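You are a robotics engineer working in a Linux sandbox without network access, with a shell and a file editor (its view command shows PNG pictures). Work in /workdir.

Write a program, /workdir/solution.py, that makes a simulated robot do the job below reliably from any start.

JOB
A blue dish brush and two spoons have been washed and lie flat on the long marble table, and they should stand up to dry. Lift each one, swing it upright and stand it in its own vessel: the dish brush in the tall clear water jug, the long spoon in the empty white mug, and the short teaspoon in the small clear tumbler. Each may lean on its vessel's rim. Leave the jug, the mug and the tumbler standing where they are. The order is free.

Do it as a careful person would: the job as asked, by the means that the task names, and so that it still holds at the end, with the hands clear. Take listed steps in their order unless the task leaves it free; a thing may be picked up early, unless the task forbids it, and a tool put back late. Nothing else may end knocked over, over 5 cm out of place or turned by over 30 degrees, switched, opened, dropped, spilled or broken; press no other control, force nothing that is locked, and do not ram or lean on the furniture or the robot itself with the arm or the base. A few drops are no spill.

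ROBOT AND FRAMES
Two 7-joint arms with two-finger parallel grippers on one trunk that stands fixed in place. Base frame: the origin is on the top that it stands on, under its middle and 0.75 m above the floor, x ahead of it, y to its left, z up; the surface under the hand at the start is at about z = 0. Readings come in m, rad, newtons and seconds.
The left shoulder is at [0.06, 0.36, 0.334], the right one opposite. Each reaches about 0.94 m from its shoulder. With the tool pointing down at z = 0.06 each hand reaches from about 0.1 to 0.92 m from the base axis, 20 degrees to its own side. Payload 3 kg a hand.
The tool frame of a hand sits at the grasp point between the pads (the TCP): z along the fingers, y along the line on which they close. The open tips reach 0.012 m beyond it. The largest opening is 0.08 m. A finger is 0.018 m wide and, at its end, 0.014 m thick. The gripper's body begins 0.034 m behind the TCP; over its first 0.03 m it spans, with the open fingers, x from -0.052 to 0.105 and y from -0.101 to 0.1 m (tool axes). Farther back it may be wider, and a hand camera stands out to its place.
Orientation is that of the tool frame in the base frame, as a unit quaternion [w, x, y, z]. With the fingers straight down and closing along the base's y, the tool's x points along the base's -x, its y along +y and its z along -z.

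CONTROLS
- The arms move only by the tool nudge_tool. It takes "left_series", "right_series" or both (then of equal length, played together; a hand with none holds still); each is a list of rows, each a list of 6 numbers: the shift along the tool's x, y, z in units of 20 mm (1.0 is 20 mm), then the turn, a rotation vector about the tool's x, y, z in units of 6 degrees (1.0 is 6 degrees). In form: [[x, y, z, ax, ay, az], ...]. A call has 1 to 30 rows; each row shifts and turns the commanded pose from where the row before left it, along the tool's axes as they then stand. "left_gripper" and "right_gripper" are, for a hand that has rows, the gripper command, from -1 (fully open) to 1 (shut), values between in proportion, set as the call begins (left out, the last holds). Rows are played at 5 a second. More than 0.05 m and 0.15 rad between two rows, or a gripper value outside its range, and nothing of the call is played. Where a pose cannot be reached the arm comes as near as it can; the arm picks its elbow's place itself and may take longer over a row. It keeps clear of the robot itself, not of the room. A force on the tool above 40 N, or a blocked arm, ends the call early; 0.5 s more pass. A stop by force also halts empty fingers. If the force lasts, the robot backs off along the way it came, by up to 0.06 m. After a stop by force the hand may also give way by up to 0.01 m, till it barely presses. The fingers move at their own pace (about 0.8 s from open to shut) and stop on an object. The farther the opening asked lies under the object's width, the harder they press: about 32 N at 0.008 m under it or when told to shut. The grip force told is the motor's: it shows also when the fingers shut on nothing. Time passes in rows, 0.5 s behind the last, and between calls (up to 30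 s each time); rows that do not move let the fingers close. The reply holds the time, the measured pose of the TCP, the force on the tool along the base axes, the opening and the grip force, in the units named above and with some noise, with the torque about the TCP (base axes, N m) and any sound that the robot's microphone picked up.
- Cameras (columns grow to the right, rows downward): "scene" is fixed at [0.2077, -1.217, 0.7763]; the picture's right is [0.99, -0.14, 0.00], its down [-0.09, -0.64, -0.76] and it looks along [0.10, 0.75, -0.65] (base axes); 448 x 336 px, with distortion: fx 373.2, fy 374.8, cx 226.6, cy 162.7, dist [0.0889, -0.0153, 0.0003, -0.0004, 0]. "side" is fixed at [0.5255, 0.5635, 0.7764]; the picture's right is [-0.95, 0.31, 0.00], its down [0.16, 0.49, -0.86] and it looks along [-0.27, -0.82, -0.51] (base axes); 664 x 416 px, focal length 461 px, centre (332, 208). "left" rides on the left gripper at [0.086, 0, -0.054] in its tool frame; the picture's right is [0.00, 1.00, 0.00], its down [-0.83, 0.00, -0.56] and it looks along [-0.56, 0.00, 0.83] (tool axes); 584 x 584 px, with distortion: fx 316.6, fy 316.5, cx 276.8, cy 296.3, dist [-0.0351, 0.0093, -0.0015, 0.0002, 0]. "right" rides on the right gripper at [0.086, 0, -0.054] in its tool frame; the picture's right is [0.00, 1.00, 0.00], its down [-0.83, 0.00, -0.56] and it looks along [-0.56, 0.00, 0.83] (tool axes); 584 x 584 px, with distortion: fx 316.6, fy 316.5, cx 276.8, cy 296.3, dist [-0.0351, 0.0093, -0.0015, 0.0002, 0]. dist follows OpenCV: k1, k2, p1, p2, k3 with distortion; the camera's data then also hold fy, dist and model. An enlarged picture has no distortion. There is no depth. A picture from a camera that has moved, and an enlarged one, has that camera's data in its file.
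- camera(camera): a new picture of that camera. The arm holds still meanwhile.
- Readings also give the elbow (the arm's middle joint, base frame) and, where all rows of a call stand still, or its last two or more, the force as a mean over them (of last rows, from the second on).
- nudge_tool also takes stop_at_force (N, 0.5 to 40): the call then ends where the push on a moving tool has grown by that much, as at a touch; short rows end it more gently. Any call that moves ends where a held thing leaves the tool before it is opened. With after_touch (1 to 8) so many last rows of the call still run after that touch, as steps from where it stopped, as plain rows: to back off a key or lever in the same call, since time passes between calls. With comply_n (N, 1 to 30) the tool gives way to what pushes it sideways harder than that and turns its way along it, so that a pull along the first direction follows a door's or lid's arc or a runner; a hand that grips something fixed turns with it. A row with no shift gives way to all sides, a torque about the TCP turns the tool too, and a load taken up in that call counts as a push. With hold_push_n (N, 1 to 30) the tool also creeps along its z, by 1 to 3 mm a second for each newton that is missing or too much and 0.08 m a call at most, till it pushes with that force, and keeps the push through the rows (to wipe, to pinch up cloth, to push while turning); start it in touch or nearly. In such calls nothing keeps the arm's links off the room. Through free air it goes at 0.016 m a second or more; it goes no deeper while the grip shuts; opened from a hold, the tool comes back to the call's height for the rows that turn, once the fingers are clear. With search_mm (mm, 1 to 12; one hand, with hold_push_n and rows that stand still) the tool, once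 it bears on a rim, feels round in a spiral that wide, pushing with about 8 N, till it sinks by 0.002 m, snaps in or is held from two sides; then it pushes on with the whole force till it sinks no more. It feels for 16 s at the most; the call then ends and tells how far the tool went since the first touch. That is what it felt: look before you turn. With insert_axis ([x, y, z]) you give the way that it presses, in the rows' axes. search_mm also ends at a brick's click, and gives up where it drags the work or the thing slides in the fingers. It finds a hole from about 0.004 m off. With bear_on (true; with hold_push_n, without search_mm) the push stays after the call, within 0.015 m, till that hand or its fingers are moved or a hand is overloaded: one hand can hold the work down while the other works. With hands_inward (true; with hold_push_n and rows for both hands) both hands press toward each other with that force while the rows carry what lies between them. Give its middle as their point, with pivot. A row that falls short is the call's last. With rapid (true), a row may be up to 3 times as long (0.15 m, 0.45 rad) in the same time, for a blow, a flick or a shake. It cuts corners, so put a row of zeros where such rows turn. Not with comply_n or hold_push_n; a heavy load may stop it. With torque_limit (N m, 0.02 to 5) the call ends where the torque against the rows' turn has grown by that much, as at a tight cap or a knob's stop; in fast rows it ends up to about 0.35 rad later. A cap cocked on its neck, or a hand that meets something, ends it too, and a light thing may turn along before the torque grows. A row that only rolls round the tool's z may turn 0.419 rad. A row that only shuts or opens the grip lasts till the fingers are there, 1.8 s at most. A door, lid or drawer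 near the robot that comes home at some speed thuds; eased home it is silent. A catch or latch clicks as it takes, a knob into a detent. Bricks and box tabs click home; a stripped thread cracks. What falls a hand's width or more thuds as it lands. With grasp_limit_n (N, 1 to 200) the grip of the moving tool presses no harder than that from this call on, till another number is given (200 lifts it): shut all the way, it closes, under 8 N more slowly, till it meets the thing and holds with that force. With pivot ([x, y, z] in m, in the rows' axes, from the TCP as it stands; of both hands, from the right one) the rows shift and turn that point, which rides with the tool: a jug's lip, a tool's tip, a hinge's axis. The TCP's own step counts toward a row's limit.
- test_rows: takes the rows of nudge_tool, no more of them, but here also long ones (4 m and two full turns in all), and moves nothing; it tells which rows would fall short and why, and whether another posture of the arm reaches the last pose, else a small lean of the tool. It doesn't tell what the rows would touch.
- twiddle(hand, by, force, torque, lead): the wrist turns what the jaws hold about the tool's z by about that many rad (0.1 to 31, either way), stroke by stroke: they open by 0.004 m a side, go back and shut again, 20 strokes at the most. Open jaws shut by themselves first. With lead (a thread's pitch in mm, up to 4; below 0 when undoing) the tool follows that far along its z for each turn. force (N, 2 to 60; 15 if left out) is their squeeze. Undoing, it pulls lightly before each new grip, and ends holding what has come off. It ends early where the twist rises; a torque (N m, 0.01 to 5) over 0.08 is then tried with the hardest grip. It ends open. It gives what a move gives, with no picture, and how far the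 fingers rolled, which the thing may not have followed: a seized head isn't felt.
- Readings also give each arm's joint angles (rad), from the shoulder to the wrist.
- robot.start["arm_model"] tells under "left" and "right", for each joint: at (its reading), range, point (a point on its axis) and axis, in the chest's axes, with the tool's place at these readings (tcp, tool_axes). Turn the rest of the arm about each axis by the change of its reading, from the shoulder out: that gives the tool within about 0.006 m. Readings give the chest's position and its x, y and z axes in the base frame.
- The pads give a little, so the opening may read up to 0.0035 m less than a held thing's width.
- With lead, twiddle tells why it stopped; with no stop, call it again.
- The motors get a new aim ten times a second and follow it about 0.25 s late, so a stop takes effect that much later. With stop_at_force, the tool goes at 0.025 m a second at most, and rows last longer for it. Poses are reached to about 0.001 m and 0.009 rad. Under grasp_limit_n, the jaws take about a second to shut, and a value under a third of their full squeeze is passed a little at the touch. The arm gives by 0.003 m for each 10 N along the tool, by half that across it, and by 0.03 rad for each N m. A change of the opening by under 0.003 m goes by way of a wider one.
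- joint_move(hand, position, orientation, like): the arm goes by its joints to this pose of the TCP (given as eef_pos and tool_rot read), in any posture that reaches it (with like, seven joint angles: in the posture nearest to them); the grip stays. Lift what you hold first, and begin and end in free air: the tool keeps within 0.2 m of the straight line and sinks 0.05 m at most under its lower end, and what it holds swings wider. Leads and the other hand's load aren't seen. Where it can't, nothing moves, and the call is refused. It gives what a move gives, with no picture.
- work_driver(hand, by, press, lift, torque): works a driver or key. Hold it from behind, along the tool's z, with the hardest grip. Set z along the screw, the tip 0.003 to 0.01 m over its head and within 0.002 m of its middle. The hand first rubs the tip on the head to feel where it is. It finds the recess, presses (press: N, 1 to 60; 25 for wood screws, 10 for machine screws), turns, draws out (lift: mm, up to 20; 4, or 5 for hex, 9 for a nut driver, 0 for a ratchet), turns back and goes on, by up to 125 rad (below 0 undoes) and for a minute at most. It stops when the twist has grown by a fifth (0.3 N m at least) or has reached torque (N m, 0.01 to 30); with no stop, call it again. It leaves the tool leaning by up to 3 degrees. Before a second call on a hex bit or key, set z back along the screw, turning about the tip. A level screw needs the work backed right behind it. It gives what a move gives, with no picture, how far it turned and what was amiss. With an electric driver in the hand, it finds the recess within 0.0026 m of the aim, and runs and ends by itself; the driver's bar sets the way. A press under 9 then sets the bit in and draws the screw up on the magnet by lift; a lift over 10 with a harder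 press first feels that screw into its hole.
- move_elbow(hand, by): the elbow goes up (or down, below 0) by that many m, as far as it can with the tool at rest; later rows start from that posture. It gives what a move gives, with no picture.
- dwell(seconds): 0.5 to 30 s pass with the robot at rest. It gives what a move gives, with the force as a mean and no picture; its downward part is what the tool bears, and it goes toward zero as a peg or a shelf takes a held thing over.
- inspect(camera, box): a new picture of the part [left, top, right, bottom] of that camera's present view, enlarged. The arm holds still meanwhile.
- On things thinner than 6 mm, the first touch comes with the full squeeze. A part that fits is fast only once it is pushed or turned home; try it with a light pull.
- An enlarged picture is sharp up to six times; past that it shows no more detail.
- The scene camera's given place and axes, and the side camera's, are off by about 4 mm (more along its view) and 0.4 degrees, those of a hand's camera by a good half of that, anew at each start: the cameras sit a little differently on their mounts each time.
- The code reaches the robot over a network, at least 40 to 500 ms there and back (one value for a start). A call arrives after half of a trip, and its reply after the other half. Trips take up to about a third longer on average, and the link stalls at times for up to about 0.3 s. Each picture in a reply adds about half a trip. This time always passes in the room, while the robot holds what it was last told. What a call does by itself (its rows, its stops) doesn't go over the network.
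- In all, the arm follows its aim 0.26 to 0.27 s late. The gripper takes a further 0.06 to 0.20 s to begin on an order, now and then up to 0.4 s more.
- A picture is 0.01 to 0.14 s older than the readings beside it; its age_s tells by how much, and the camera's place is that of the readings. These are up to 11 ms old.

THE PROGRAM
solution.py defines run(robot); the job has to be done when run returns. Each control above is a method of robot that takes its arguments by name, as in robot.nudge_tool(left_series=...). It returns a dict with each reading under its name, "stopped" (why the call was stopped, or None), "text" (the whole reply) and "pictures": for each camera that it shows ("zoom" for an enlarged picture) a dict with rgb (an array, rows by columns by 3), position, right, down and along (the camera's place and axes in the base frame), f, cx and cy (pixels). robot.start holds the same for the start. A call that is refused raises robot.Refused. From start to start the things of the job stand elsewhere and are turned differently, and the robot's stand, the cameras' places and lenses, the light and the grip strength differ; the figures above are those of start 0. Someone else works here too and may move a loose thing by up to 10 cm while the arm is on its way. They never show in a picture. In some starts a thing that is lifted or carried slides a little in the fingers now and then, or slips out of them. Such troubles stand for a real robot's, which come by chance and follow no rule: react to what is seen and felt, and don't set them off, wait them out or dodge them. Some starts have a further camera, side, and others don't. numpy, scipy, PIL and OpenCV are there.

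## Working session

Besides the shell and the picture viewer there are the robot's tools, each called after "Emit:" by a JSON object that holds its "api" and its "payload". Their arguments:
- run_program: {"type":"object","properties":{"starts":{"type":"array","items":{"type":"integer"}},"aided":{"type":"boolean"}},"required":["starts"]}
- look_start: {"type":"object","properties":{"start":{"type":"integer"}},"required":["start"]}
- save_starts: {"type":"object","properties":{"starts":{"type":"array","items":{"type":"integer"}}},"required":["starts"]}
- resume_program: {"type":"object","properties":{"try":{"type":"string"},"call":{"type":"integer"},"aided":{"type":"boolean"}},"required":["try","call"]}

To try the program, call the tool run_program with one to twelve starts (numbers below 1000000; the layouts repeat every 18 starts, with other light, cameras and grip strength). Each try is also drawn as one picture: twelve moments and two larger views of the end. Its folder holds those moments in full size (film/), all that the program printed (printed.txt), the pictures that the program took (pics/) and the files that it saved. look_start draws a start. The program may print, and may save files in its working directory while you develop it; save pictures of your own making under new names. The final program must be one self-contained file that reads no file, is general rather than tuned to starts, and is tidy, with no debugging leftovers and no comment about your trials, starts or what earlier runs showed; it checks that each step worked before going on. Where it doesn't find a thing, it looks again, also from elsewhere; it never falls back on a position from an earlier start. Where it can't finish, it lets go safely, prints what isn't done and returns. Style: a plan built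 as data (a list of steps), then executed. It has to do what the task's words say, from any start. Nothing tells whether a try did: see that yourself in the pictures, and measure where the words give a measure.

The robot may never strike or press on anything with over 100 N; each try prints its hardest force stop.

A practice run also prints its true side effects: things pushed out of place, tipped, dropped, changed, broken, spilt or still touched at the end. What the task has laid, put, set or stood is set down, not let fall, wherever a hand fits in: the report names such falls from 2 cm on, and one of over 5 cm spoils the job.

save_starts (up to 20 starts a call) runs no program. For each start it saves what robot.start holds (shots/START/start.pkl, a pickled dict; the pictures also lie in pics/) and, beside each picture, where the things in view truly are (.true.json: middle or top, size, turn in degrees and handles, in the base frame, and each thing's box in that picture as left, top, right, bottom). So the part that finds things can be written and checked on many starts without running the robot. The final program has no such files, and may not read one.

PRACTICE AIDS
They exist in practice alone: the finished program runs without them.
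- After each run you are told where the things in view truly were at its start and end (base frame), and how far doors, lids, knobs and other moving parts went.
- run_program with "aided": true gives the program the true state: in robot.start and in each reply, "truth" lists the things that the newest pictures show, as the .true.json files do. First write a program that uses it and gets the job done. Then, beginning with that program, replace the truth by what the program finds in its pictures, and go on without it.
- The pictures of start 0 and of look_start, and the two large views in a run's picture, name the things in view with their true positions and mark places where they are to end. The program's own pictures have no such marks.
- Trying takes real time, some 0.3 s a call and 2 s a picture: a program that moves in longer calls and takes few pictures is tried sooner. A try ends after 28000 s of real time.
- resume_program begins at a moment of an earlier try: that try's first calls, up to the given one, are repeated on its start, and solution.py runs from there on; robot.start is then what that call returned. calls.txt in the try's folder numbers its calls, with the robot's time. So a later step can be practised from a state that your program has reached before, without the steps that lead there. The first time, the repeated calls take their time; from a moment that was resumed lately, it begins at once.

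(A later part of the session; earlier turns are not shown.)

```bash
cd /workdir && sed -n 1620,1950p solution.py
```

```text
    def locate(self, name, sights, rounds, last=None):
        """Finds a thing in these pictures or in further ones, first near where it last was, and makes sure of it; tells whether it did."""
        refuted = []
        for turn in range(rounds):
            if last and not turn:
                guess = Match(0.65, 1, last)
            else:
                if turn > bool(last) or not sights:
                    sights.append(self.look_further(sights, 0.8 * VESSELS[name].top if name in VESSELS else 0, last))
                guess = self.scene.find(name, sights[-16:], self.doubted, last if turn < 4 else None, 0.16, refuted)
            if guess.quality > (0.5 if name in SPOONS else 0.62):
                found, sure = self.confirm(name, guess, sights, np.roll((0.52, 0.38), turn))
                if sure:
                    self.scene.spots[name] = found.spot
                    self.doubted.discard(name)
                    return True
                if max(guess.quality, found.quality) < 0.75 and guess.spot is not last:
                    refuted.append(guess.spot)
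        return False

    def look_twice(self):
        """Two pictures from side by side, the left one first. The hand steps to where it has more room."""
        (rot, pos), space, first = self.rig.aim[self.arm], self.space(), self.look()
        places = pos + np.outer([0.018, -0.018], rot[:, 1])
        side = np.argmin([space.crowding(follow(self.arm, space.q[None], rot[None], place[None])) for place in places])
        self.move([(rot, places[side])], 0.01, stop_at_force=5)
        return [first, self.look()][::1 - 2 * side]

    def stands(self, name, places):
        """Whether a utensil is seen to stand out of its vessel, from where the hand is or from so many other places."""
        vessel, spot = HOMES[name], self.scene.spots[HOMES[name]]
        for place in range(places + 1):
            if place:
                self.travel(self.scene.lookout(self.space(), np.vstack([points_of(vessel, spot) + high * UP for high in (0, 0.05)]), np.ones(24), 0.45))
            area = standing(name, self.look_twice(), spot, self.scene.table.bounds)
            if area > 0.00012:
                return True
        return False

    def search(self, name):
        """Looks for a thing anew, first round where it last was. A utensil that got lost over its vessel may stand in it."""
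        scene = self.scene
        if name in scene.stood and self.stands(name, 2):
            self.done.add(name)
            del scene.spots[name]
            raise Setback(f'the {name} stands already')
        if not self.locate(name, [], 8, scene.spots.get(name)):
            raise NoRoom(f'the {name} is not to be found')
        scene.stood.discard(name)

    def recheck(self, name, sight, tolerance):
        """A thing has to be where it was; tells the small move from where it was thought to be."""
        old = new = self.scene.spots[name]
        found, sight = self.examine(name, sight, old, 0.45)
        if name in VESSELS or match(name, [sight], old, self.rig.rng, 1).view > 0.3:
            quality, view, new = found
            if quality < 0.38 or view < 0.2 or not same_spot(name, old, new, tolerance, [sight]):
                self.doubted.add(name)
                raise Setback(f'the {name} is not where it was')
        self.scene.spots[name] = new if name in UTENSILS else old._replace(centre=new.centre)
        return compose(lying(new), inverse(lying(old)))

    def measure_seat(self, sights):
        seat, quality = seat_seen(self.held, sights, self.rig.width(self.arm), self.seat, self.rig.rng)
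        if quality < 0.35:
            raise Setback(f'the {self.held} is not seen in the hand')
        self.seat = seat

    # ------------------------------------------------------------ handling
    def follow_up(self, way, onward=()):
        self.scene.failed[self.arm].append(way.first)
        self.travel(way.first)
        if not self.rig.reaches(self.arm, [*way.poses, *onward]):
            raise Setback(f'the {self.arm} hand cannot follow its way')

    def approach(self, arm, way, opening, onward=()):
        """Takes the opened hand to the start of a way that it can follow. Till a grip succeeds, the posture counts as a poor one."""
        self.use(arm)
        self.rig.grip(arm, opening)
        self.follow_up(way, onward)

    def take(self, name, pick, onward=()):
        """Goes down to a lying utensil and grips it."""
        poses = pick.way.poses
        self.approach(pick.arm, pick.way, UTENSILS[name].opening, onward)
        if apart(poses[0], poses[2]) > 0.02:
            self.recheck(name, self.look(), 0.02)
            self.retreat = poses[:1]
            self.move(poses[1:3])
        change = self.recheck(name, self.look(), 0.015)
        poses = [compose(change, pose) for pose in poses]
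        self.retreat = poses[-2::-1]
        self.move(poses[2:5], 0.005, stop_at_force=4)
        touch = self.feel_down(poses[-1], 0.003, 0)
        self.doubted.add(name)
        if touch is not None and touch > 0.0025:
            raise self.bump(f'the hand came down on something beside the {name}')
        self.recheck(name, self.look(), 0.012)
        self.rig.grip(self.arm, 0)
        if self.rig.width(self.arm) < EMPTY or self.rig.state['stopped']:
            raise Setback(f'the fingers did not shut on the {name}')
        self.scene.failed[self.arm].pop()
        self.doubted.discard(name)
        self.scene.held, self.seat = name, seat_of(name, pick.grasp)
        self.seat = self.seat._replace(roll=self.seat.roll + self.scene.spots[name].lie)

    def lay(self, way, spot, slope=0.0):
        """Lays the held utensil at a spot; where it slopes, its low end first."""
        name, rest = self.held, way.poses[-1]
        self.travel(way.first)
        reach = length_of(name) - self.seat.back
        arc = [reach * (np.sin(angle) * UP + (1 - np.cos(angle)) * heading(spot.yaw)) for angle in np.linspace(slope, 0, 5)]
        self.rig.slide(self.arm, [shifted(rest, by + 0.002 * UP) for by in [arc[0] + 0.03 * UP, *arc]], 0.005, stop_at_force=8)
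        self.scene.spots[name], self.retreat = spot, way.poses[-2::-1]
        self.let_go(UTENSILS[name].opening)

    def drag(self, name, way, arm):
        """Sets a fingertip on a utensil that cannot be gripped where it lies, and draws it out."""
        self.approach(arm, way, WIDE_OPEN)
        poses = way.poses
        for stage in (1, 2):
            rot, pos = self.recheck(name, self.look(), 0.015)
            tip = poses[3][1] + lowest_tips(poses[3][0][None])[0]
            poses = _, near, _, press, *_, end, clear = [shifted(pose, pos + rot @ tip - tip) for pose in poses]
            self.retreat = [near, clear]
            self.move([poses[stage]], 0.01)
        touch = self.feel_down(press, 0.002, 0.015)
        if touch is None or not self.rig.state['stopped']:
            raise Setback(f'the fingertip did not come down on the {name}')
        for high in touch + np.array([-0.001, -0.0002, 0.0006]):
            moved = (self.rig.aim[arm][1] - press[1]) * [1, 1, 0]
            if not self.rig.slide(arm, [shifted(press, moved + high * UP), shifted(end, high * UP)], 0.005, stop_at_force=18):
                break
        spot, moved = self.scene.spots[name], (self.rig.aim[arm][1] - press[1]) * [1, 1, 0]
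        self.scene.spots[name] = spot._replace(centre=spot.centre + moved)
        self.doubted.add(name)
        self.retreat = [shifted(press, 0.85 * moved + 0.15 * (end[1] - press[1]) + 0.015 * UP), clear]
        self.back_off()

    def shift(self, name, shift):
        """Grips a utensil and lays it at a better spot."""
        path = shift.way.poses
        self.take(name, shift.pick, path[1:-3:2] if shift.skims else [])
        if shift.skims:
            self.retreat = None
            self.move([shifted(self.rig.aim[self.arm], SKIM * UP), *path[1:-3]], 0.012)
            self.rig.slide(self.arm, [shifted(path[-3], 0.0015 * UP)], 0.002, stop_at_force=3)
            self.scene.spots[name], self.retreat = shift.spot, path[-2:]
            self.let_go(UTENSILS[name].opening)
        else:
            self.back_off()
            self.lay(shift.way, shift.spot)
        with suppress(Setback):
            self.recheck(name, self.look(), 0.03)

    def make_room(self, name, vessel):
        """Finds a way to grip a utensil near its handle's end, moving it first to where there is one."""
        for turn in range(6):
            for thing in [thing for thing in (*VESSELS, name) if thing in self.doubted]:
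                self.search(thing)
            if not turn and self.put_off[name] < 4 and self.scene.bars(name):
                self.put_off[name] += 1
                raise NoRoom(f'the {name} would stand in the way of another')
            able = self.scene.able_grasps(name)
            if not able:
                raise NoRoom(f'neither hand can get over the {vessel}')
            self.pick = self.scene.lifting_pick(able, name)
            if self.pick and self.scene.inset(name, self.scene.spots[name]) > BRINK:
                return
            shift = self.scene.shifting(able, name)
            if self.pick and not (shift and shift.skims and self.scene.inset(name, shift.spot) > self.scene.inset(name, self.scene.spots[name]) + 0.02):
                return
            if shift and shift.cost > 24 and not self.put_off[name]:
                self.put_off[name] += 1
                raise NoRoom(f'the {name} is better left till there is more room')
            if shift and shift.pick.cost < 12:
                self.shift(name, shift)
            elif drag := self.scene.dragging(name):
                self.drag(name, *drag)
            else:
                break
        raise NoRoom(f'there is no room to lift the {name}')

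    def lift(self, name, vessel):
        """Grips a utensil near its handle's end and raises it."""
        self.take(name, self.pick)
        if self.rig.width(self.arm) < ON_EDGE and self.rolled[name] < 3:
            self.rolled[name] += 1
            raise Setback(f'the {name} rolled onto its edge')
        self.back_off()
        self.look(at_load=True)

    def path(self, vessel):
        return placing_path(seat_hold(self.held, self.seat), VESSELS[vessel], self.stance, self.scene.spots[vessel].centre)

    def line_up(self, reached):
        """Chooses the stance anew for what was last seen; tells whether the hand can go on from the pose that it has reached."""
        found = self.scene.placing(self.arm, self.held, self.seat, reached)
        if found:
            self.stance = found[1]
        return found and self.rig.reaches(self.arm, found[0].poses[1:])

    def bring(self, name, vessel):
        """Carries the held utensil to its vessel and swings it upright over the rim, making sure of both."""
        for _ in range(4):
            for thing in sorted(self.doubted & VESSELS.keys()):
                self.search(thing)
            found = self.scene.placing(self.arm, name, self.seat)
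            if not found:
                raise Setback(f'there is no room for the hand over the {vessel}')
            self.scene.failed[self.arm].append(found[0].first)
            self.travel(found[0].first)
            sight = self.look(at_load=True)
            self.recheck(vessel, sight, 0.03)
            if self.line_up(0):
                self.move(self.path(vessel)[1:2])
                self.look(at_load=True, earlier=[sight])
                if self.line_up(1):
                    return
        raise Setback(f'the {name} cannot be brought in line with the {vessel}')

    def lower(self, name, vessel):
        """Lets the held utensil down onto the vessel's floor."""
        _, over, inside, floor, *_ = self.path(vessel)
        self.move([over])
        self.retreat = [over]
        if self.feel_down(inside, 0, 0) is not None:
            raise self.bump(f'something was in the way into the {vessel}')
        self.recheck(vessel, self.look(), 0.015)
        touch = self.feel_down(floor, 0.01, 0.015)
        self.check()
        if touch is None:
            raise Setback(f'the {name} did not meet the floor of the {vessel}')
        self.seat = self.seat._replace(back=self.seat.back - touch - 0.001)

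    def release(self, name, vessel):
        """Leans the utensil toward the rim and leaves it there."""
        *_, floor, leaning, half, clear = self.path(vessel)
        self.move([floor])
        self.rig.slide(self.arm, [leaning], 0.005, stop_at_force=3)
        self.retreat = [half, clear]
        self.lose(name)
        self.let_go(UTENSILS[name].opening)
        if not self.stands(name, 0):
            raise Setback(f'the {name} is not seen in the {vessel}')
        del self.scene.spots[name]
        self.done.add(name)

    def put_down(self):
        """Lays the held utensil on a free part of the table."""
        name, (back, pitch, *_) = self.held, self.seat
        side = 1 if pitch > -np.pi / 4 else -1
        grasp = Grasp(0, back, min(np.pi / 2 - side * pitch, np.pi / 4), side, 0.0)
        goals = self.scene.free_spots(self.scene.able_grasps(name), name)
        ways = self.scene.layings(self.arm, name, grasp, goals, 1.5 * HOVER if balanced(name, back) else lift_height(name))
        if not ways:
            raise Setback(f'there is no room to put the {name} down')
        self.lay(ways[0], goals[ways[0].index].spot, np.pi / 2 - grasp.tilt - side * pitch)
        self.doubted.add(name)

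    def recover(self, keep):
        """Gets the hand clear after a setback; what it holds is kept if it is this thing, or else put down."""
        if self.held and self.rig.pose(self.arm)[1][2] > HOVER and (self.retreat is not None):
            self.rig.grip(self.arm, 0)
            self.back_off()
            if self.held != keep or balanced(self.held, self.seat.back):
                self.put_down()
        else:
            if self.held:
                self.doubted.add(self.held)
            self.let_go(max(self.rig.width(self.arm), min(self.rig.width(self.arm) + 0.024, UTENSILS['dish brush'].opening)))

    def finish(self):
        """Folds the working arm away."""
        self.travel(self.scene.parks[self.arm])

    def abandon(self):
        """Lets what is still held down to where it touches, and opens the hand."""
        self.rig.slide(self.arm, [shifted(self.rig.aim[self.arm], -self.rig.aim[self.arm][1] * UP)], 0.005, stop_at_force=4)
        self.retreat = None
        self.let_go(UTENSILS[self.held].opening)


# ---------------------------------------------------------------- the plan
FETCH, STAND = (Job.make_room, Job.lift), (Job.bring, Job.lower, Job.release)
PLAN = [(name, vessel, FETCH + STAND) for name, vessel in HOMES.items()]


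def attempt(step, *arguments, times=1):
    """Tries a step up to so many times; tells what went wrong the last time, or None once it works."""
    for left in reversed(range(times)):
        try:
            return step(*arguments)
        except Setback as setback:
            if not left:
                return setback


def work_through(job):
    """Carries out the plan. A task that is set back starts anew, or waits for the others; tells the last trouble of each."""
    tries, waiting, troubles = dict.fromkeys(HOMES, 16), set(), {}
    while pending := [task for task in PLAN if task[0] not in job.done and tries[task[0]] > 0]:
        if all(task[0] in waiting for task in pending):
            tries.update({name: tries[name] - 2 for name in waiting})
            waiting.clear()
        name, vessel, steps = next(task for task in pending if task[0] not in waiting)
        tries[name] -= 1
        setbacks = (attempt(step, job, name, vessel) for step in steps if not (job.held and step in FETCH))
        troubles[name] = next(filter(None, setbacks), None)
        if troubles[name]:
            attempt(job.recover, name if tries[name] % 2 and tries[name] > 0 else None, times=3)
        if name in job.done:
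            waiting.clear()
        elif not job.held and (isinstance(troubles[name], NoRoom) or tries[name] % 4 == 0):
            waiting.add(name)
        if job.held and tries[name] <= 0:
            attempt(job.abandon)
    return troubles


def run(robot):
    job = Job(robot)
    unseen = attempt(job.survey, times=3)
    troubles = dict.fromkeys(HOMES, unseen) if unseen else work_through(job)
    attempt(job.finish, times=2)
    for name, vessel, _ in PLAN:
        print(f'The {name} stands in the {vessel}.' if name in job.done else f'Not done: the {name} is not in the {vessel}, as {troubles.get(name)}.')
```

Emit:
{"api": "run_program", "payload": {"starts": [400,401,402,403,404,405,406,407,408], "aided": false}}

```text
start 400: the program ran to its end; ended at 485 s after 312 calls; force stops 0; side effects: none; picture: runs/040_start400/film.png
truly, at the start (base frame, m): dish brush middle [0.287, -0.19, 0.02], turned 81.0 degrees; water jug middle [0.592, -0.351, 0.105], turned 174.0 degrees; spoon middle [0.042, 0.146, 0.009], turned -33.0 degrees; mug middle [0.59, -0.071, 0.048], turned -101.0 degrees; teaspoon middle [0.162, -0.035, 0.007], turned 106.0 degrees; tumbler middle [0.351, 0.031, 0.046], turned -54.0 degrees; bamboo lid middle [0.41, 0.25, 0.085], turned -93.0 degrees; tissue middle [0.407, 0.25, 0.068]; bamboo lid middle [0.585, 0.32, 0.085], turned -88.0 degrees; tissue box middle [0.41, 0.25, 0.041], turned -93.0 degrees
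truly, at the end (base frame, m): dish brush middle [0.593, -0.366, 0.125], turned 25.0 degrees; water jug middle [0.592, -0.351, 0.105], turned 174.0 degrees; spoon middle [0.596, -0.026, 0.083], turned -101.0 degrees; mug middle [0.59, -0.071, 0.048], turned -101.0 degrees; teaspoon middle [0.338, 0.027, 0.067], turned 33.0 degrees; tumbler middle [0.351, 0.031, 0.046], turned -54.0 degrees
The teaspoon stands in the tumbler.
The spoon stands in the mug.
The dish brush stands in the water jug.

start 401: the program ran to its end; ended at 455 s after 268 calls; force stops 0; side effects: none; picture: runs/040_start401/film.png
truly, at the start (base frame, m): dish brush middle [0.247, -0.348, 0.02], turned -116.0 degrees; water jug middle [0.537, -0.422, 0.105], turned -44.0 degrees; spoon middle [0.109, 0.131, 0.009], turned 74.0 degrees; mug middle [0.426, -0.222, 0.048], turned 174.0 degrees; teaspoon middle [0.242, -0.133, 0.007], turned 113.0 degrees; tumbler middle [0.47, -0.083, 0.046], turned -79.0 degrees; bamboo lid middle [0.41, 0.1, 0.085], turned -93.0 degrees
truly, at the end (base frame, m): dish brush middle [0.516, -0.433, 0.126], turned 86.0 degrees; water jug middle [0.537, -0.422, 0.105], turned -44.0 degrees; spoon middle [0.418, -0.201, 0.09], turned -47.0 degrees; mug middle [0.426, -0.222, 0.048], turned 174.0 degrees; teaspoon middle [0.47, -0.069, 0.07], turned -74.0 degrees; tumbler middle [0.47, -0.083, 0.046], turned -79.0 degrees
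The teaspoon stands in the tumbler.
The spoon stands in the mug.
The dish brush stands in the water jug.

start 402: the program ran to its end; ended at 420 s after 272 calls; force stops 0; side effects: none; picture: runs/040_start402/film.png
truly, at the start (base frame, m): dish brush middle [0.227, -0.58, 0.02], turned -11.0 degrees; water jug middle [0.55, -0.779, 0.105], turned -155.0 degrees; spoon middle [0.231, -0.183, 0.009], turned 142.0 degrees; mug middle [0.603, -0.595, 0.048], turned 48.0 degrees; teaspoon middle [-0.065, -0.462, 0.007], turned 81.0 degrees; tumbler middle [0.413, -0.441, 0.046], turned -122.0 degrees; bamboo lid middle [0.585, -0.13, 0.085], turned -88.0 degrees; bamboo lid middle [0.41, -0.2, 0.085], turned -93.0 degrees
truly, at the end (base frame, m): dish brush middle [0.559, -0.793, 0.126], turned 62.0 degrees; water jug middle [0.55, -0.779, 0.105], turned -155.0 degrees; spoon middle [0.617, -0.636, 0.094], turned 132.0 degrees; mug middle [0.603, -0.595, 0.048], turned 49.0 degrees; teaspoon middle [0.401, -0.437, 0.067], turned -18.0 degrees; tumbler middle [0.413, -0.441, 0.046], turned -122.0 degrees; bamboo lid middle [0.41, -0.2, 0.085], turned -93.0 degrees
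The teaspoon stands in the tumbler.
The spoon stands in the mug.
The dish brush stands in the water jug.

start 403: the program ran to its end; ended at 498 s after 302 calls; force stops 1, the hardest at 40 N; side effects: none; picture: runs/040_start403/film.png
truly, at the start (base frame, m): dish brush middle [0.254, -0.601, 0.02], turned 39.0 degrees; water jug middle [0.606, -0.579, 0.105], turned 180.0 degrees; spoon middle [0.073, -0.224, 0.009], turned 144.0 degrees; mug middle [0.505, -0.31, 0.048], turned -51.0 degrees; teaspoon middle [0.164, -0.022, 0.007], turned -89.0 degrees; tumbler middle [0.594, -0.144, 0.046], turned 27.0 degrees
truly, at the end (base frame, m): dish brush middle [0.604, -0.591, 0.126], turned 25.0 degrees; water jug middle [0.606, -0.579, 0.105], turned 180.0 degrees; spoon middle [0.487, -0.27, 0.082], turned -75.0 degrees; mug middle [0.505, -0.31, 0.048], turned -51.0 degrees; teaspoon middle [0.605, -0.138, 0.067], turned -154.0 degrees; tumbler middle [0.594, -0.144, 0.046], turned 27.0 degrees
The teaspoon stands in the tumbler.
The spoon stands in the mug.
The dish brush stands in the water jug.

start 404: the program ran to its end; ended at 390 s after 262 calls; force stops 0; side effects: none; picture: runs/040_start404/film.png
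truly, at the start (base frame, m): dish brush middle [0.268, -0.431, 0.02], turned -127.0 degrees; water jug middle [0.596, -0.489, 0.105], turned -163.0 degrees; spoon middle [0.223, 0.139, 0.009], turned 38.0 degrees; mug middle [0.623, -0.108, 0.048], turned -178.0 degrees; teaspoon middle [0.083, -0.155, 0.007], turned 178.0 degrees; tumbler middle [0.278, -0.196, 0.046], turned -80.0 degrees; bamboo lid middle [0.41, 0.1, 0.085], turned -93.0 degrees; tissue middle [0.407, 0.1, 0.068]; bamboo lid middle [0.585, 0.17, 0.085], turned -88.0 degrees; tissue box middle [0.41, 0.1, 0.041], turned -93.0 degrees
truly, at the end (base frame, m): dish brush middle [0.592, -0.477, 0.126], turned -10.0 degrees; water jug middle [0.596, -0.489, 0.105], turned -163.0 degrees; spoon middle [0.654, -0.13, 0.083], turned 123.0 degrees; mug middle [0.623, -0.107, 0.048], turned -178.0 degrees; teaspoon middle [0.292, -0.197, 0.066], turned 173.0 degrees; tumbler middle [0.278, -0.196, 0.046], turned -80.0 degrees
The teaspoon stands in the tumbler.
The spoon stands in the mug.
The dish brush stands in the water jug.

start 405: the program ran to its end; ended at 515 s after 303 calls; force stops 0; side effects: none; picture: runs/040_start405/film.png
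truly, at the start (base frame, m): dish brush middle [-0.132, 0.705, 0.02], turned 21.0 degrees; water jug middle [-0.535, 0.703, 0.105], turned -15.0 degrees; spoon middle [-0.005, 0.185, 0.009], turned 33.0 degrees; mug middle [-0.586, 0.548, 0.048], turned 94.0 degrees; teaspoon middle [-0.044, 0.425, 0.007], turned 77.0 degrees; tumbler middle [-0.28, 0.503, 0.046], turned 178.0 degrees
truly, at the end (base frame, m): dish brush middle [-0.531, 0.715, 0.126], turned -167.0 degrees; water jug middle [-0.535, 0.703, 0.105], turned -15.0 degrees; spoon middle [-0.558, 0.517, 0.098], turned 157.0 degrees; mug middle [-0.586, 0.548, 0.048], turned 94.0 degrees; teaspoon middle [-0.269, 0.497, 0.067], turned 155.0 degrees; tumbler middle [-0.28, 0.503, 0.046], turned 178.0 degrees
The teaspoon stands in the tumbler.
The spoon stands in the mug.
The dish brush stands in the water jug.

start 406: the program ran to its end; ended at 881 s after 449 calls; force stops 0; side effects: none; picture: runs/040_start406/film.png
truly, at the start (base frame, m): dish brush middle [-0.019, -0.167, 0.02], turned -4.0 degrees; water jug middle [0.325, -0.279, 0.105], turned 178.0 degrees; spoon middle [0.009, 0.201, 0.009], turned 76.0 degrees; mug middle [0.523, -0.223, 0.048], turned 12.0 degrees; teaspoon middle [-0.112, 0.09, 0.007], turned 136.0 degrees; tumbler middle [0.289, -0.103, 0.046], turned -105.0 degrees
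truly, at the end (base frame, m): dish brush middle [0.362, -0.382, 0.125], turned 174.0 degrees; water jug middle [0.308, -0.377, 0.105], turned 178.0 degrees; spoon middle [0.518, -0.251, 0.083], turned 127.0 degrees; mug middle [0.522, -0.223, 0.048], turned 12.0 degrees; teaspoon middle [0.3, -0.109, 0.067], turned 149.0 degrees; tumbler middle [0.289, -0.103, 0.046], turned -105.0 degrees; bamboo lid middle [0.485, 0.27, 0.085], turned -88.0 degrees
The teaspoon stands in the tumbler.
The spoon stands in the mug.
The dish brush stands in the water jug.

start 407: the program ran to its end; ended at 485 s after 293 calls; force stops 1, the hardest at 40 N; side effects: none; picture: runs/040_start407/film.png
truly, at the start (base frame, m): dish brush middle [-0.011, 0.722, 0.02], turned 19.0 degrees; water jug middle [-0.342, 0.799, 0.105], turned -81.0 degrees; spoon middle [-0.158, 0.26, 0.009], turned -163.0 degrees; mug middle [-0.534, 0.381, 0.048], turned -71.0 degrees; teaspoon middle [-0.053, 0.499, 0.007], turned -132.0 degrees; tumbler middle [-0.314, 0.519, 0.046], turned -6.0 degrees
truly, at the end (base frame, m): dish brush middle [-0.431, 0.822, 0.125], turned 60.0 degrees; water jug middle [-0.415, 0.822, 0.105], turned -81.0 degrees; spoon middle [-0.545, 0.361, 0.092], turned 80.0 degrees; mug middle [-0.534, 0.381, 0.048], turned -71.0 degrees; teaspoon middle [-0.302, 0.523, 0.067], turned -157.0 degrees; tumbler middle [-0.314, 0.519, 0.046], turned -6.0 degrees
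The teaspoon stands in the tumbler.
The spoon stands in the mug.
The dish brush stands in the water jug.

start 408: the program ran to its end; ended at 531 s after 342 calls; force stops 0; side effects: none; picture: runs/040_start408/film.png
truly, at the start (base frame, m): dish brush middle [0.215, -0.64, 0.02], turned -62.0 degrees; water jug middle [0.467, -0.603, 0.105], turned 69.0 degrees; spoon middle [0.147, 0.0, 0.009], turned -77.0 degrees; mug middle [0.58, -0.242, 0.048], turned -176.0 degrees; teaspoon middle [-0.036, -0.236, 0.007], turned 165.0 degrees; tumbler middle [0.384, -0.369, 0.046], turned -54.0 degrees; bamboo lid middle [0.41, -0.1, 0.085], turned -93.0 degrees; bamboo lid middle [0.585, -0.03, 0.085], turned -88.0 degrees; tissue middle [0.407, -0.1, 0.068]
truly, at the end (base frame, m): dish brush middle [0.365, -0.673, 0.126], turned 54.0 degrees; water jug middle [0.39, -0.627, 0.105], turned 74.0 degrees; spoon middle [0.59, -0.266, 0.083], turned 73.0 degrees; mug middle [0.58, -0.242, 0.048], turned -176.0 degrees; teaspoon middle [0.371, -0.369, 0.067], turned 2.0 degrees; tumbler middle [0.384, -0.369, 0.046], turned -54.0 degrees
The teaspoon stands in the tumbler.
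The spoon stands in the mug.
The dish brush stands in the water jug.
```

```bash
cd /workdir && ls runs/040_start403 && for s in 403 407; do echo == $s; grep -n -i "40\b.*N\|above 40\|force on" runs/040_start$s/calls.txt | cut -c1-260 | head -8; done; head -5 runs/040_start403/calls.txt | cut -c1-200; du -sh runs; df -h /workdir | tail -1; cat keep.sh
```

```text
calls.txt
film
film.png
pics
printed.txt
solution.py
== 403
28:28 40.8 s joint_move
86:86 140.1 s nudge_tool
140:140 237.9 s joint_move
142:142 240.9 s joint_move
240:240 401.0 s joint_move
== 407
40:40 67.3 s joint_move
81:81 140.1 s joint_move
140:140 235.6 s nudge_tool
240:240 399.2 s joint_move
267:267 440.7 s joint_move
1 1.8 s joint_move
2 3.2 s joint_move
3 4.7 s joint_move
4 6.1 s joint_move
5 7.5 s joint_move
4.3G	runs
/dev/vda        252G   11G   71G  14% /
#!/bin/bash
# keep.sh RUN : copy saved pictures of all starts of a run
for d in /workdir/runs/$1_start*; do s=${d##*start}; mkdir -p /workdir/data/$1_$s; cp $d/s[0-9][0-9][0-9].png $d/sights.pkl /workdir/data/$1_$s/ 2>/dev/null; done
```

View /workdir/runs/040_start408/film.png

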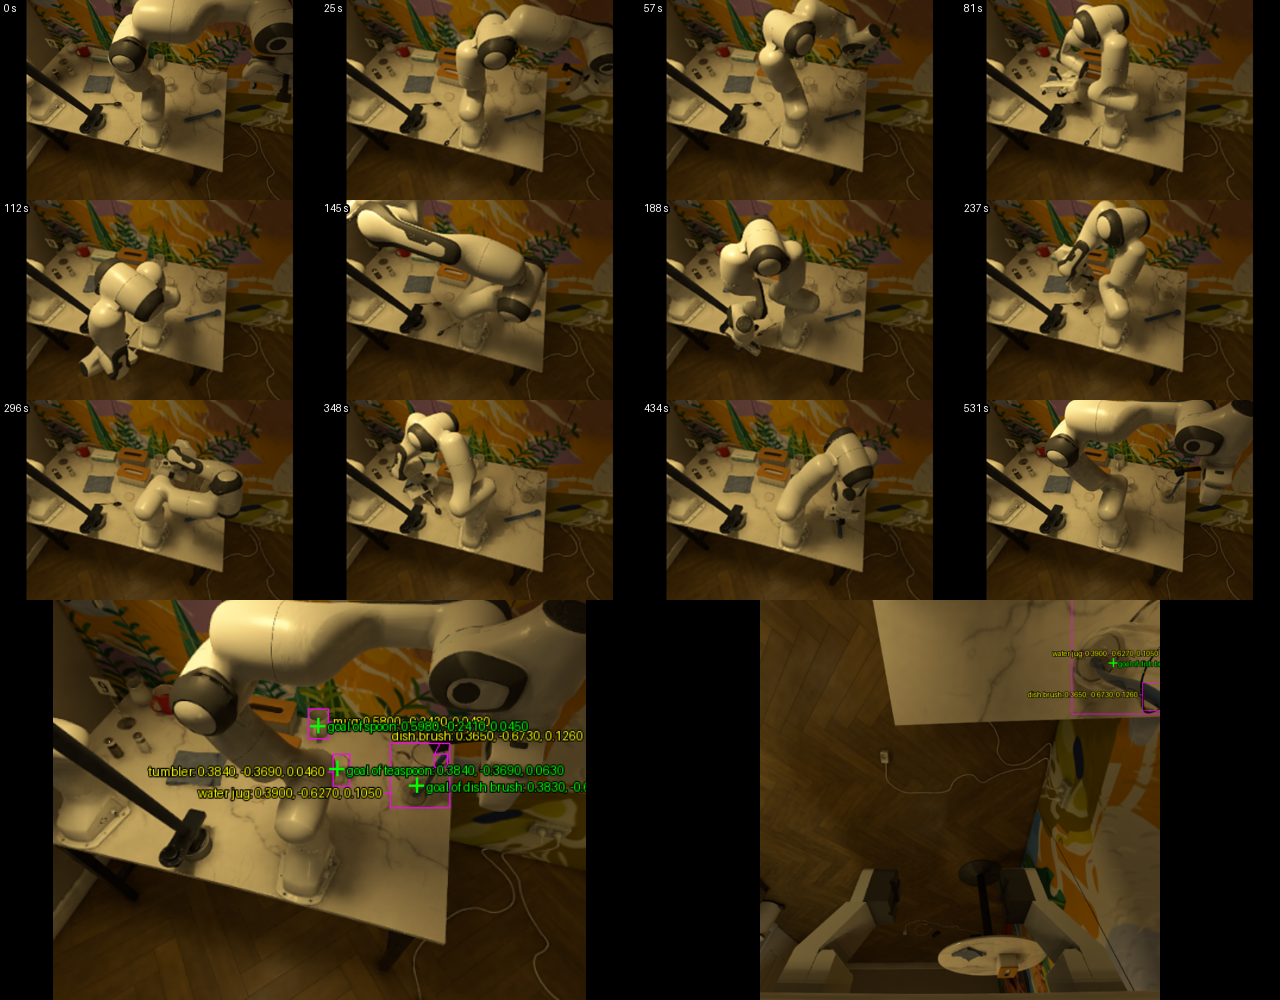

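```bash
cd /workdir && cp solution.py final_v1.py && ./build.sh kin cam body rig things plan room sight shapes eyes dev job main && cat src/dev.py nq.sh nt.sh
```

```text
import time, json, pickle, resource
np.set_printoptions(precision=3, suppress=True, linewidth=200)
LOG = {'t0': time.time(), 'n': 0, 'truth': {}}
def note(*a):
    a = [tuple(round(float(v), 3) for v in x) if type(x).__name__ == 'Grasp' else round(float(x), 3) if isinstance(x, float) else x for x in a]
    print('[%d/%d %ds %dM]' % (LOG['n'], LOG.get('pic', 0), time.time() - LOG['t0'], resource.getrusage(0).ru_maxrss / 1024), *a, flush=True, file=None if LOG.get('loud') else open('notes.txt', 'a'))
def remember(reply):
    for t in reply.get('truth', []):
        if t['name'] == 'mug' and 'mug' in LOG['truth'] and np.linalg.norm(np.subtract(t['centre'], LOG['truth']['mug']['centre'])) > 0.17: continue
        if t['name'] in UTENSILS or t['name'] in VESSELS: LOG['truth'][t['name']] = t
def error(name, spot):
    t = LOG['truth'].get(name)
    if spot is None: return None
    if not t: return 'at %.3f %.3f %.0f lie %.1f' % (*spot.centre[:2], np.degrees(spot.yaw), spot.lie)
    a = np.radians(t['yaw']); e = (spot.centre - np.array(t['centre']) + heading(a) * {'water jug': 0.025, 'mug': 0.017}.get(name, 0)) @ turned(UP, a) * 1000
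    return 'e %.0f %.0f' % (e[0], e[1]) + ('' if name in ('mug', 'tumbler') else ' %.0f' % ((np.degrees(spot.yaw - a) + 180) % 360 - 180)) + (' lie %.0f/%.0f' % (np.degrees(spot.lie), t['tilt']) if spot.lie or t['tilt'] > 30 else '')
def seat_error(name, seat, pose):
    t = LOG['truth'].get(name)
    if not t: return ''
    R, p = compose(pose, seated(name, seat)); cz = {'spoon': 0.009, 'teaspoon': 0.007, 'dish brush': 0.02}[name]
    return 'e %.0f %.0f %.0f' % tuple((p + R @ [0, 0, cz] - t['centre']) @ R * 1000)
def keep(camera, picture, state):
    import inspect
    A = LOG.setdefault('all', [])
    A.append(dict(n=LOG['n'], camera=camera, why=[f.function for f in inspect.stack()[3:9]], task=LOG.get('task'), picture={k: v for k, v in picture.items() if k != 'rgb'}, state={k: v for k, v in state.items() if k not in ('pictures', 'truth', 'text', 'arm_model')}, truth=dict(LOG['truth'])))
    cv2.imwrite('s%03d.png' % (len(A) - 1), np.asarray(picture['rgb'])[..., ::-1]); pickle.dump(A, open('sights.pkl', 'wb'))
class spy:
    def __init__(s, robot):
        s.r, s.start, s.Refused, s.f = robot, robot.start, robot.Refused, open('log.jsonl', 'w'); remember(s.start); s.last = s.start
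        for c, p in s.start['pictures'].items(): keep(c, p, s.start)
    def __getattr__(s, k):
        def call(**kw):
            try: r = getattr(s.r, k)(**kw)
            except s.Refused as e:
                note('REFUSED', k, e); s.f.write(json.dumps({'n': LOG['n'], 'call': k, 'kw': kw, 'refused': str(e)}) + '\n'); raise
            LOG['n'] += 1; remember(r)
            if k == 'camera': keep(kw['camera'], r['pictures'][kw['camera']], s.last); LOG['pic'] = len(LOG['all']) - 1
            elif k == 'inspect': keep(kw['camera'], r['pictures']['zoom'], s.last); LOG['pic'] = len(LOG['all']) - 1
            elif 'left_eef_pos' in r: s.last = r
            s.f.write(json.dumps({'n': LOG['n'], 'call': k, 'kw': kw, 'reply': {a: b for a, b in r.items() if a not in ('pictures',) and (a != 'text' or k == 'test_rows')}}, default=str) + '\n'); s.f.flush()
            if k == 'test_rows' and 'fall short' in r['text']: note('TEST', r['text'][:200])
            if r.get('stopped') and 'as much as was asked' not in r['stopped']: note('STOP', k, r['stopped'][:200])
            return r
        return call
#!/bin/bash
# nq.sh RUN : only the unusual notes
for d in runs/$1_start*; do echo "== ${d##*/} $(tail -1 $d/notes.txt | cut -d']' -f1)"; grep -E 'SETBACK|STOP|TEST|REFUSED|doubt|dragged|HIGH|seat.* 0\.[0-5][0-9]* \[|stands.* (1[0-4][0-9]|[0-9][0-9]?)$' $d/notes.txt | grep -v 'better left' | sed -E 's/^\[([0-9]+\/[0-9]+) [^]]*\]/\1/; s/Spot.*//; s/dish //; s/water //; s/stopped (in row [0-9]+ )?\((left|right) hand\): /\1/; s/; the commanded.*//; s/SETBACK/!!/; s/teaspoon/tsp/; s/ \(the readings.*//; s/hand would fall short: //' | cut -c1-${W:-110} | head -${N:-30} | tr '\n' '|'; echo; done
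#!/bin/bash
# nt.sh RUN_startN ... : compact notes on one line; ALL=1 keeps good checks
for d in "$@"; do echo "== $d $(tail -1 runs/$d/notes.txt | cut -d']' -f1)"; grep -vE '\] (--|table|place|width|floor)|REFUSED' runs/$d/notes.txt | sed -E 's/^\[([0-9]+\/[0-9]+) [^]]*\]/\1/; s/Spot.*//; s/ False//; s/(spoon) True/\1Z/; s/dish //; s/water //; s/(\.[0-9]{2})[0-9]+/\1/g; s/stopped (in row [0-9]+ )?\((left|right) hand\): /\1/; s/; the commanded.*//; s/SETBACK/!!/; s/teaspoon/tsp/; s/ 0\./ ./g' | awk -v all=$ALL '{ if(!all && ($2=="recheck"||$2=="close"||$2=="guess") && $4>0.62 && $6=="e" && $7*$7+$8*$8<64 && ($3=="jug"&&$2!="close" || $9*$9<150)) next; if(!all && ($2=="recheck"||$2=="close"||$2=="guess") && $4>0.7 && $6=="at") next; print}' | cut -c1-${W:-90} | head -${N:-60} | tr '\n' '|'; echo; done
```

Emit:
{"api": "run_program", "payload": {"starts": [403,407,408], "aided": true}}

```text
start 403: the program ran to its end; ended at 1342 s after 852 calls; force stops 0; side effects: none; picture: runs/041_start403/film.png
truly, at the start (base frame, m): dish brush middle [0.254, -0.601, 0.02], turned 39.0 degrees; water jug middle [0.606, -0.579, 0.105], turned 180.0 degrees; spoon middle [0.073, -0.224, 0.009], turned 144.0 degrees; mug middle [0.505, -0.31, 0.048], turned -51.0 degrees; teaspoon middle [0.164, -0.022, 0.007], turned -89.0 degrees; tumbler middle [0.594, -0.144, 0.046], turned 27.0 degrees
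truly, at the end (base frame, m): dish brush middle [0.604, -0.592, 0.126], turned 23.0 degrees; water jug middle [0.606, -0.579, 0.105], turned 180.0 degrees; spoon middle [0.481, -0.319, 0.083], turned 70.0 degrees; mug middle [0.505, -0.31, 0.048], turned -51.0 degrees; teaspoon middle [0.618, -0.054, 0.008], turned 179.0 degrees; tumbler middle [0.595, -0.145, 0.046], turned 27.0 degrees
Not done: the teaspoon is not in the tumbler, as the teaspoon is not to be found.
The spoon stands in the mug.
The dish brush stands in the water jug.

start 407: the program ran to its end; ended at 412 s after 240 calls; force stops 0; side effects: none; picture: runs/041_start407/film.png
truly, at the start (base frame, m): dish brush middle [-0.011, 0.722, 0.02], turned 19.0 degrees; water jug middle [-0.342, 0.799, 0.105], turned -81.0 degrees; spoon middle [-0.158, 0.26, 0.009], turned -163.0 degrees; mug middle [-0.534, 0.381, 0.048], turned -71.0 degrees; teaspoon middle [-0.053, 0.499, 0.007], turned -132.0 degrees; tumbler middle [-0.314, 0.519, 0.046], turned -6.0 degrees
truly, at the end (base frame, m): dish brush middle [-0.324, 0.839, 0.125], turned -146.0 degrees; water jug middle [-0.342, 0.799, 0.105], turned -81.0 degrees; spoon middle [-0.547, 0.425, 0.083], turned -67.0 degrees; mug middle [-0.534, 0.381, 0.048], turned -71.0 degrees; teaspoon middle [-0.303, 0.525, 0.067], turned -156.0 degrees; tumbler middle [-0.314, 0.519, 0.046], turned -6.0 degrees
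The teaspoon stands in the tumbler.
The spoon stands in the mug.
The dish brush stands in the water jug.

start 408: the program ran to its end; ended at 601 s after 377 calls; force stops 0; side effects: none; picture: runs/041_start408/film.png
truly, at the start (base frame, m): dish brush middle [0.215, -0.64, 0.02], turned -62.0 degrees; water jug middle [0.467, -0.603, 0.105], turned 69.0 degrees; spoon middle [0.147, 0.0, 0.009], turned -77.0 degrees; mug middle [0.58, -0.242, 0.048], turned -176.0 degrees; teaspoon middle [-0.036, -0.236, 0.007], turned 165.0 degrees; tumbler middle [0.384, -0.369, 0.046], turned -54.0 degrees; bamboo lid middle [0.41, -0.1, 0.085], turned -93.0 degrees; bamboo lid middle [0.585, -0.03, 0.085], turned -88.0 degrees; tissue middle [0.407, -0.1, 0.068]
truly, at the end (base frame, m): dish brush middle [0.456, -0.707, 0.125], turned 78.0 degrees; water jug middle [0.469, -0.657, 0.105], turned 68.0 degrees; spoon middle [0.621, -0.226, 0.083], turned -163.0 degrees; mug middle [0.579, -0.241, 0.048], turned -176.0 degrees; teaspoon middle [0.376, -0.379, 0.067], turned 52.0 degrees; tumbler middle [0.384, -0.369, 0.046], turned -54.0 degrees
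The teaspoon stands in the tumbler.
The spoon stands in the mug.
The dish brush stands in the water jug.
```

```bash
cd /workdir && ./keep.sh 041 && ./nq.sh 041; W=100 N=90 ./nt.sh 041_start403
```

```text
== 041_start403 [845/201 1127s 1001M
67/19 !! the tsp is not where it was|93/23 dragged [ 0.12  0.   -0.  ] -0.001 None|122/29 !! the fingers did not shut on the tsp|174/40 STOP nudge_tool in row 11 the held thing left the tool|174/40 !! the tsp slipped out of the fingers|222/50 seat tsp 1 0.496 [32. 30. 86. 10.] e 6 -10 1|225/51 seat tsp 2 0.508 [31. 22. 84. 10.] e 8 -14 1|239/54 stands tsp 35|239/54 !! the tsp is not seen in the tumbler|265/56 dragged [ 0.111  0.046 -0.   ] -0.001 None|318/68 stands tsp 0|324/70 stands tsp 40|329/72 stands tsp 3|383/87 !! the tsp is not to be found|420/93 STOP nudge_tool in row 13 the held thing left the tool|420/93 !! the brush slipped out of the fingers|465/105 stands tsp 0|473/107 stands tsp 3|478/109 stands tsp 0|553/126 !! the tsp is not to be found|557/128 stands tsp 0|563/130 stands tsp 17|569/132 stands tsp 12|609/142 !! the tsp is not where it was|686/160 !! the tsp is not to be found|761/179 !! the tsp is not to be found|845/201 !! the tsp is not to be found|
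== 041_start407 [230/50 390s 249M

== 041_start408 [370/69 563s 988M
71/18 dragged [ 0.085  0.085 -0.   ] -0.001 None|102/22 !! the left hand did not get through: it fell short|104/22 !! the left hand did not get through: it fell short|239/45 !! something was in the way into the mug|337/62 !! the jug is not where it was|
== 041_start403 [845/201 1127s 1001M
54/16 lift right tsp (0.6, .02, .78, 1.0, .0) 3.28|67/19 close tsp .28 .69 e -36 72 -126|67/19 !! the tsp is not where it was|69/19 guess tsp .65 1 e -16 83 3|72/20 close tsp .09 1.01 e -5 58 -58|75/21 drag left tsp 2.16 [ .05  -0.11  .04 ] [-0.64   .13 -0.75] [0.12 .   .  ]|92/23 touch -0.00|93/23 dragged [ .12  .   -0.  ] -0.00 None|94/23 guess tsp .65 1 e -2 48 -4|102/26 lift right tsp (2.2, .01, .68, 1.0, .0) 5.17|117/28 close tsp .59 1.5 e -4 -2 -0|122/29 !! the fingers did not shut on the tsp|132/31 shift right tsp (2.02, .06, -0.57, -1.0, .20) skim |150/34 guess tsp .65 1 e 0 12 18|159/37 lift right tsp (0.0, .03, .78, 1.0, .0) 3.18|174/40 STOP nudge_tool in row 11 the held thing left the tool|174/40 !! the tsp slipped out of the fingers|175/40 guess tsp .65 1 e 12 -54 -9 lie 0/150|177/41 close tsp .11 1.14 e 13 -52 -6 lie 0/150|180/42 shift right tsp (4.72, .01, .78, 1.0, .41) skim |197/45 lift right tsp (0.0, .03, .78, 1.0, .0) 2.63|210/49 seat tsp 1 1.10 [37. 42. 19.  3.] e 0 -1 -3|222/50 seat tsp 1 .49 [32. 30. 86. 10.] e 6 -10 1|225/51 seat tsp 2 .50 [31. 22. 84. 10.] e 8 -14 1|230/52 close tumbler .57 1.45 e 3 -4|239/54 stands tsp 35|239/54 !! the tsp is not seen in the tumbler|240/54 drag left spoon 3.06 [-0.01  -0.15  .05] [-0.66  .12  -0.73] [0.11 .04 .   ]|258/55 close spoon .72 .85 e -5 -9 4|264/56 touch -0.00|265/56 dragged [ .11  .04 -0.   ] -0.00 None|269/57 lift left spoon (0.0, .06, .78, 1.0, .0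) 2.97|288/61 seat spoon 1 .94 [ 54.  53. 272. -10.] e 0 -1 0|297/62 seat spoon 1 .86 [ 49.  44. 274. -10.] e 6 4 0|300/63 seat spoon 2 .79 [ 50.  45. 274. -10.] e 5 3 0|305/64 close mug .62 1.34 e -3 -3|315/66 stands spoon 804|318/68 stands tsp 0|324/70 stands tsp 40|329/72 stands tsp 3|329/72 guess tsp .65 1 e 9 77 62 lie 0/176|332/73 close tsp -0.06 1.43 e 12 78 62 lie 0/176|332/73 guess tsp .32 .62 e -59 113 68 lie 0/176|334/74 guess tsp .56 1.28 e -71 111 77 lie 0/176|340/76 close tspZ -0.11 .89 e -63 170 96 lie 0/176|344/77 guess tsp .42 1.76 e -57 238 -90 lie 0/176|350/78 guess tsp .68 .37 e 590 -13 -142 lie 0/176|357/80 close tspZ .38 .34 e 667 -5 170 lie 0/176|362/81 guess tsp .6 2.90 e 139 -81 -96 lie 0/176|367/83 close tspZ .39 1.5 e 147 -74 -95 lie 0/176|371/84 guess tsp .63 2.44 e 260 -316 -84 lie 0/176|376/86 close tspZ .08 1.18 e 257 -318 -88 lie 0/176|383/87 guess tsp .48 .72 e 705 -316 -96 lie 0/176|383/87 !! the tsp is not to be found|384/87 shift right brush (1.62, .07, .78, 1.0, .0) skim |401/89 close brush .89 .93 e -11 -3 -0|407/90 lift right brush (0.0, .02, .78, 1.0, .0) 1.40|420/93 STOP nudge_tool in row 13 the held thing left the tool|420/93 !! the brush slipped out of the fingers|425/94 lift right brush (0.0, .02, .78, 1.0, .0) 1.52|439/98 seat brush 1 1.07 [29. 45.  .  .] e -1 -2 -1|444/99 seat brush 1 .98 [28. 39.  8.  1.] e 1 -1 -6|447/100 seat brush 2 .99 [29. 41.  2.  .] e -1 -1 -1|452/101 close jug .41 .47 e -2 -2 -1|462/103 stands brush 280|465/105 stands tsp 0|473/107 stands tsp 3|478/109 stands tsp 0|478/109 guess tsp .65 1 e 9 77 62 lie 0/176|483/110 close tsp -0.00 1.19 e 12 80 63 lie 0/176|483/110 guess tsp .77 .56 e -52 213 91 lie 0/176|489/111 close tsp .90 .49 e -53 185 -89 lie 0/176|495/112 guess tsp .58 1.94 e -55 211 -88 lie 0/176|499/114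 close tspZ .11 .81 e -49 145 -92 lie 0/176|502/115 guess tsp .55 2.76 e -70 -75 90 lie 0/176|508/117 close tspZ -0.21 .80 e -57 -150 -85 lie 0/176|513/118 guess tsp 1.06 1.04 e 261 -309 -81 lie 180/176|519/119 close tsp .76 1.26 e 260 -306 98 lie 0/176|524/120 guess tsp .81 2.12 e 261 -314 -84 lie 0/176|528/121 close tsp .29 1.5 e 256 -299 -73 lie 0/176|538/122 guess tsp .74 .53 e 599 -56 146 lie 0/176|545/124 close tspZ .0 .1 e 568 -85 -22 lie 0/176|549/125 guess tsp .53 .54 e 709 -240 -93 lie 0/176|553/126 close tsp .11 1.45 e 706 -242 -94 lie 0/176|553/126 !! the tsp is not to be found|557/128 stands tsp 0|563/130 stands tsp 17|569/132 stands tsp 12|569/132 guess tsp .65 1 e 9 77 62 lie 0/176|574/133 close tsp .07 1.17 e 13 74 57 lie 0/176|
```

```bash
cd /workdir && cat q26.py q25.py; grep -nE '^\[(19[0-9]|2[0-3][0-9])/' runs/041_start403/notes.txt | cut -c1-170; python3 q26.py 041_403 49 50 51 52 53 54
```

```text
from p0 import *
S=load(sys.argv[1]); ims=[label(cv2.resize(bright(S[int(i)]['picture']['rgb']),(320,320),interpolation=cv2.INTER_AREA),i) for i in sys.argv[2:]]
while len(ims)%4: ims.append(0*ims[0])
cv2.imwrite('/tmp/a.png',np.vstack([np.hstack(ims[i:i+4]) for i in range(0,len(ims),4)])[...,::-1])
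from p0 import *
ims=[]; name='teaspoon'
for a in sys.argv[1:]:
    if a in UTENSILS or a in VESSELS: name=a; continue
    if '_' in a: S=load(a); d=a; continue
    s=S[int(a)]; v=Sight(s['picture'],s['camera'],s['state'],s['picture']['f']>330); im=bright(v.rgb).copy(); im[v.shown==0]=im[v.shown==0]*0.75
    R,p=lying(tspot(s['truth'][name])); cv2.polylines(im,[v.project(corners(v,name,R[None],p[None])).round().astype(np.int32)],True,(0,255,0),1)
    ims.append(label(cv2.resize(im,(420,420),interpolation=cv2.INTER_AREA),d+':'+a))
while len(ims)%3 and len(ims)>3: ims.append(0*ims[0])
cv2.imwrite('/tmp/a.png',np.vstack([np.hstack(ims[i:i+3]) for i in range(0,len(ims),3)])[...,::-1])
62:[191/44 288s 869M] close teaspoon False 0.721 1.5 e -5 -0 3 lie 0/150
63:[192/44 291s 869M] width 0.002 None
64:[197/45 302s 869M] close teaspoon False 0.786 1.5 e -2 -1 -0
65:[197/45 306s 869M] lift right teaspoon (0.0, 0.037, 0.785, 1.0, 0.0) 2.633
66:[201/46 310s 869M] close teaspoon False 0.631 1.5 e -3 -2 0
67:[203/47 312s 869M] close teaspoon False 0.66 1.5 e -2 -3 -0
68:[207/48 316s 869M] close teaspoon False 0.744 1.37 e -1 -1 -2
69:[208/48 318s 869M] width 0.006 None
70:[210/49 322s 869M] seat teaspoon 1 1.109 [37. 42. 19.  3.] e 0 -1 -3
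71:[210/49 323s 869M] place 3.433
72:[222/50 342s 869M] seat teaspoon 1 0.496 [32. 30. 86. 10.] e 6 -10 1
73:[222/50 342s 869M] close tumbler False 0.698 1.227 e 3 -4
74:[225/51 348s 869M] seat teaspoon 2 0.508 [31. 22. 84. 10.] e 8 -14 1
75:[230/52 355s 869M] close tumbler False 0.575 1.456 e 3 -4
76:[232/52 360s 869M] floor 0.001
77:[239/54 368s 869M] stands teaspoon 35
78:[239/54 368s 869M] SETBACK the teaspoon is not seen in the tumbler
```

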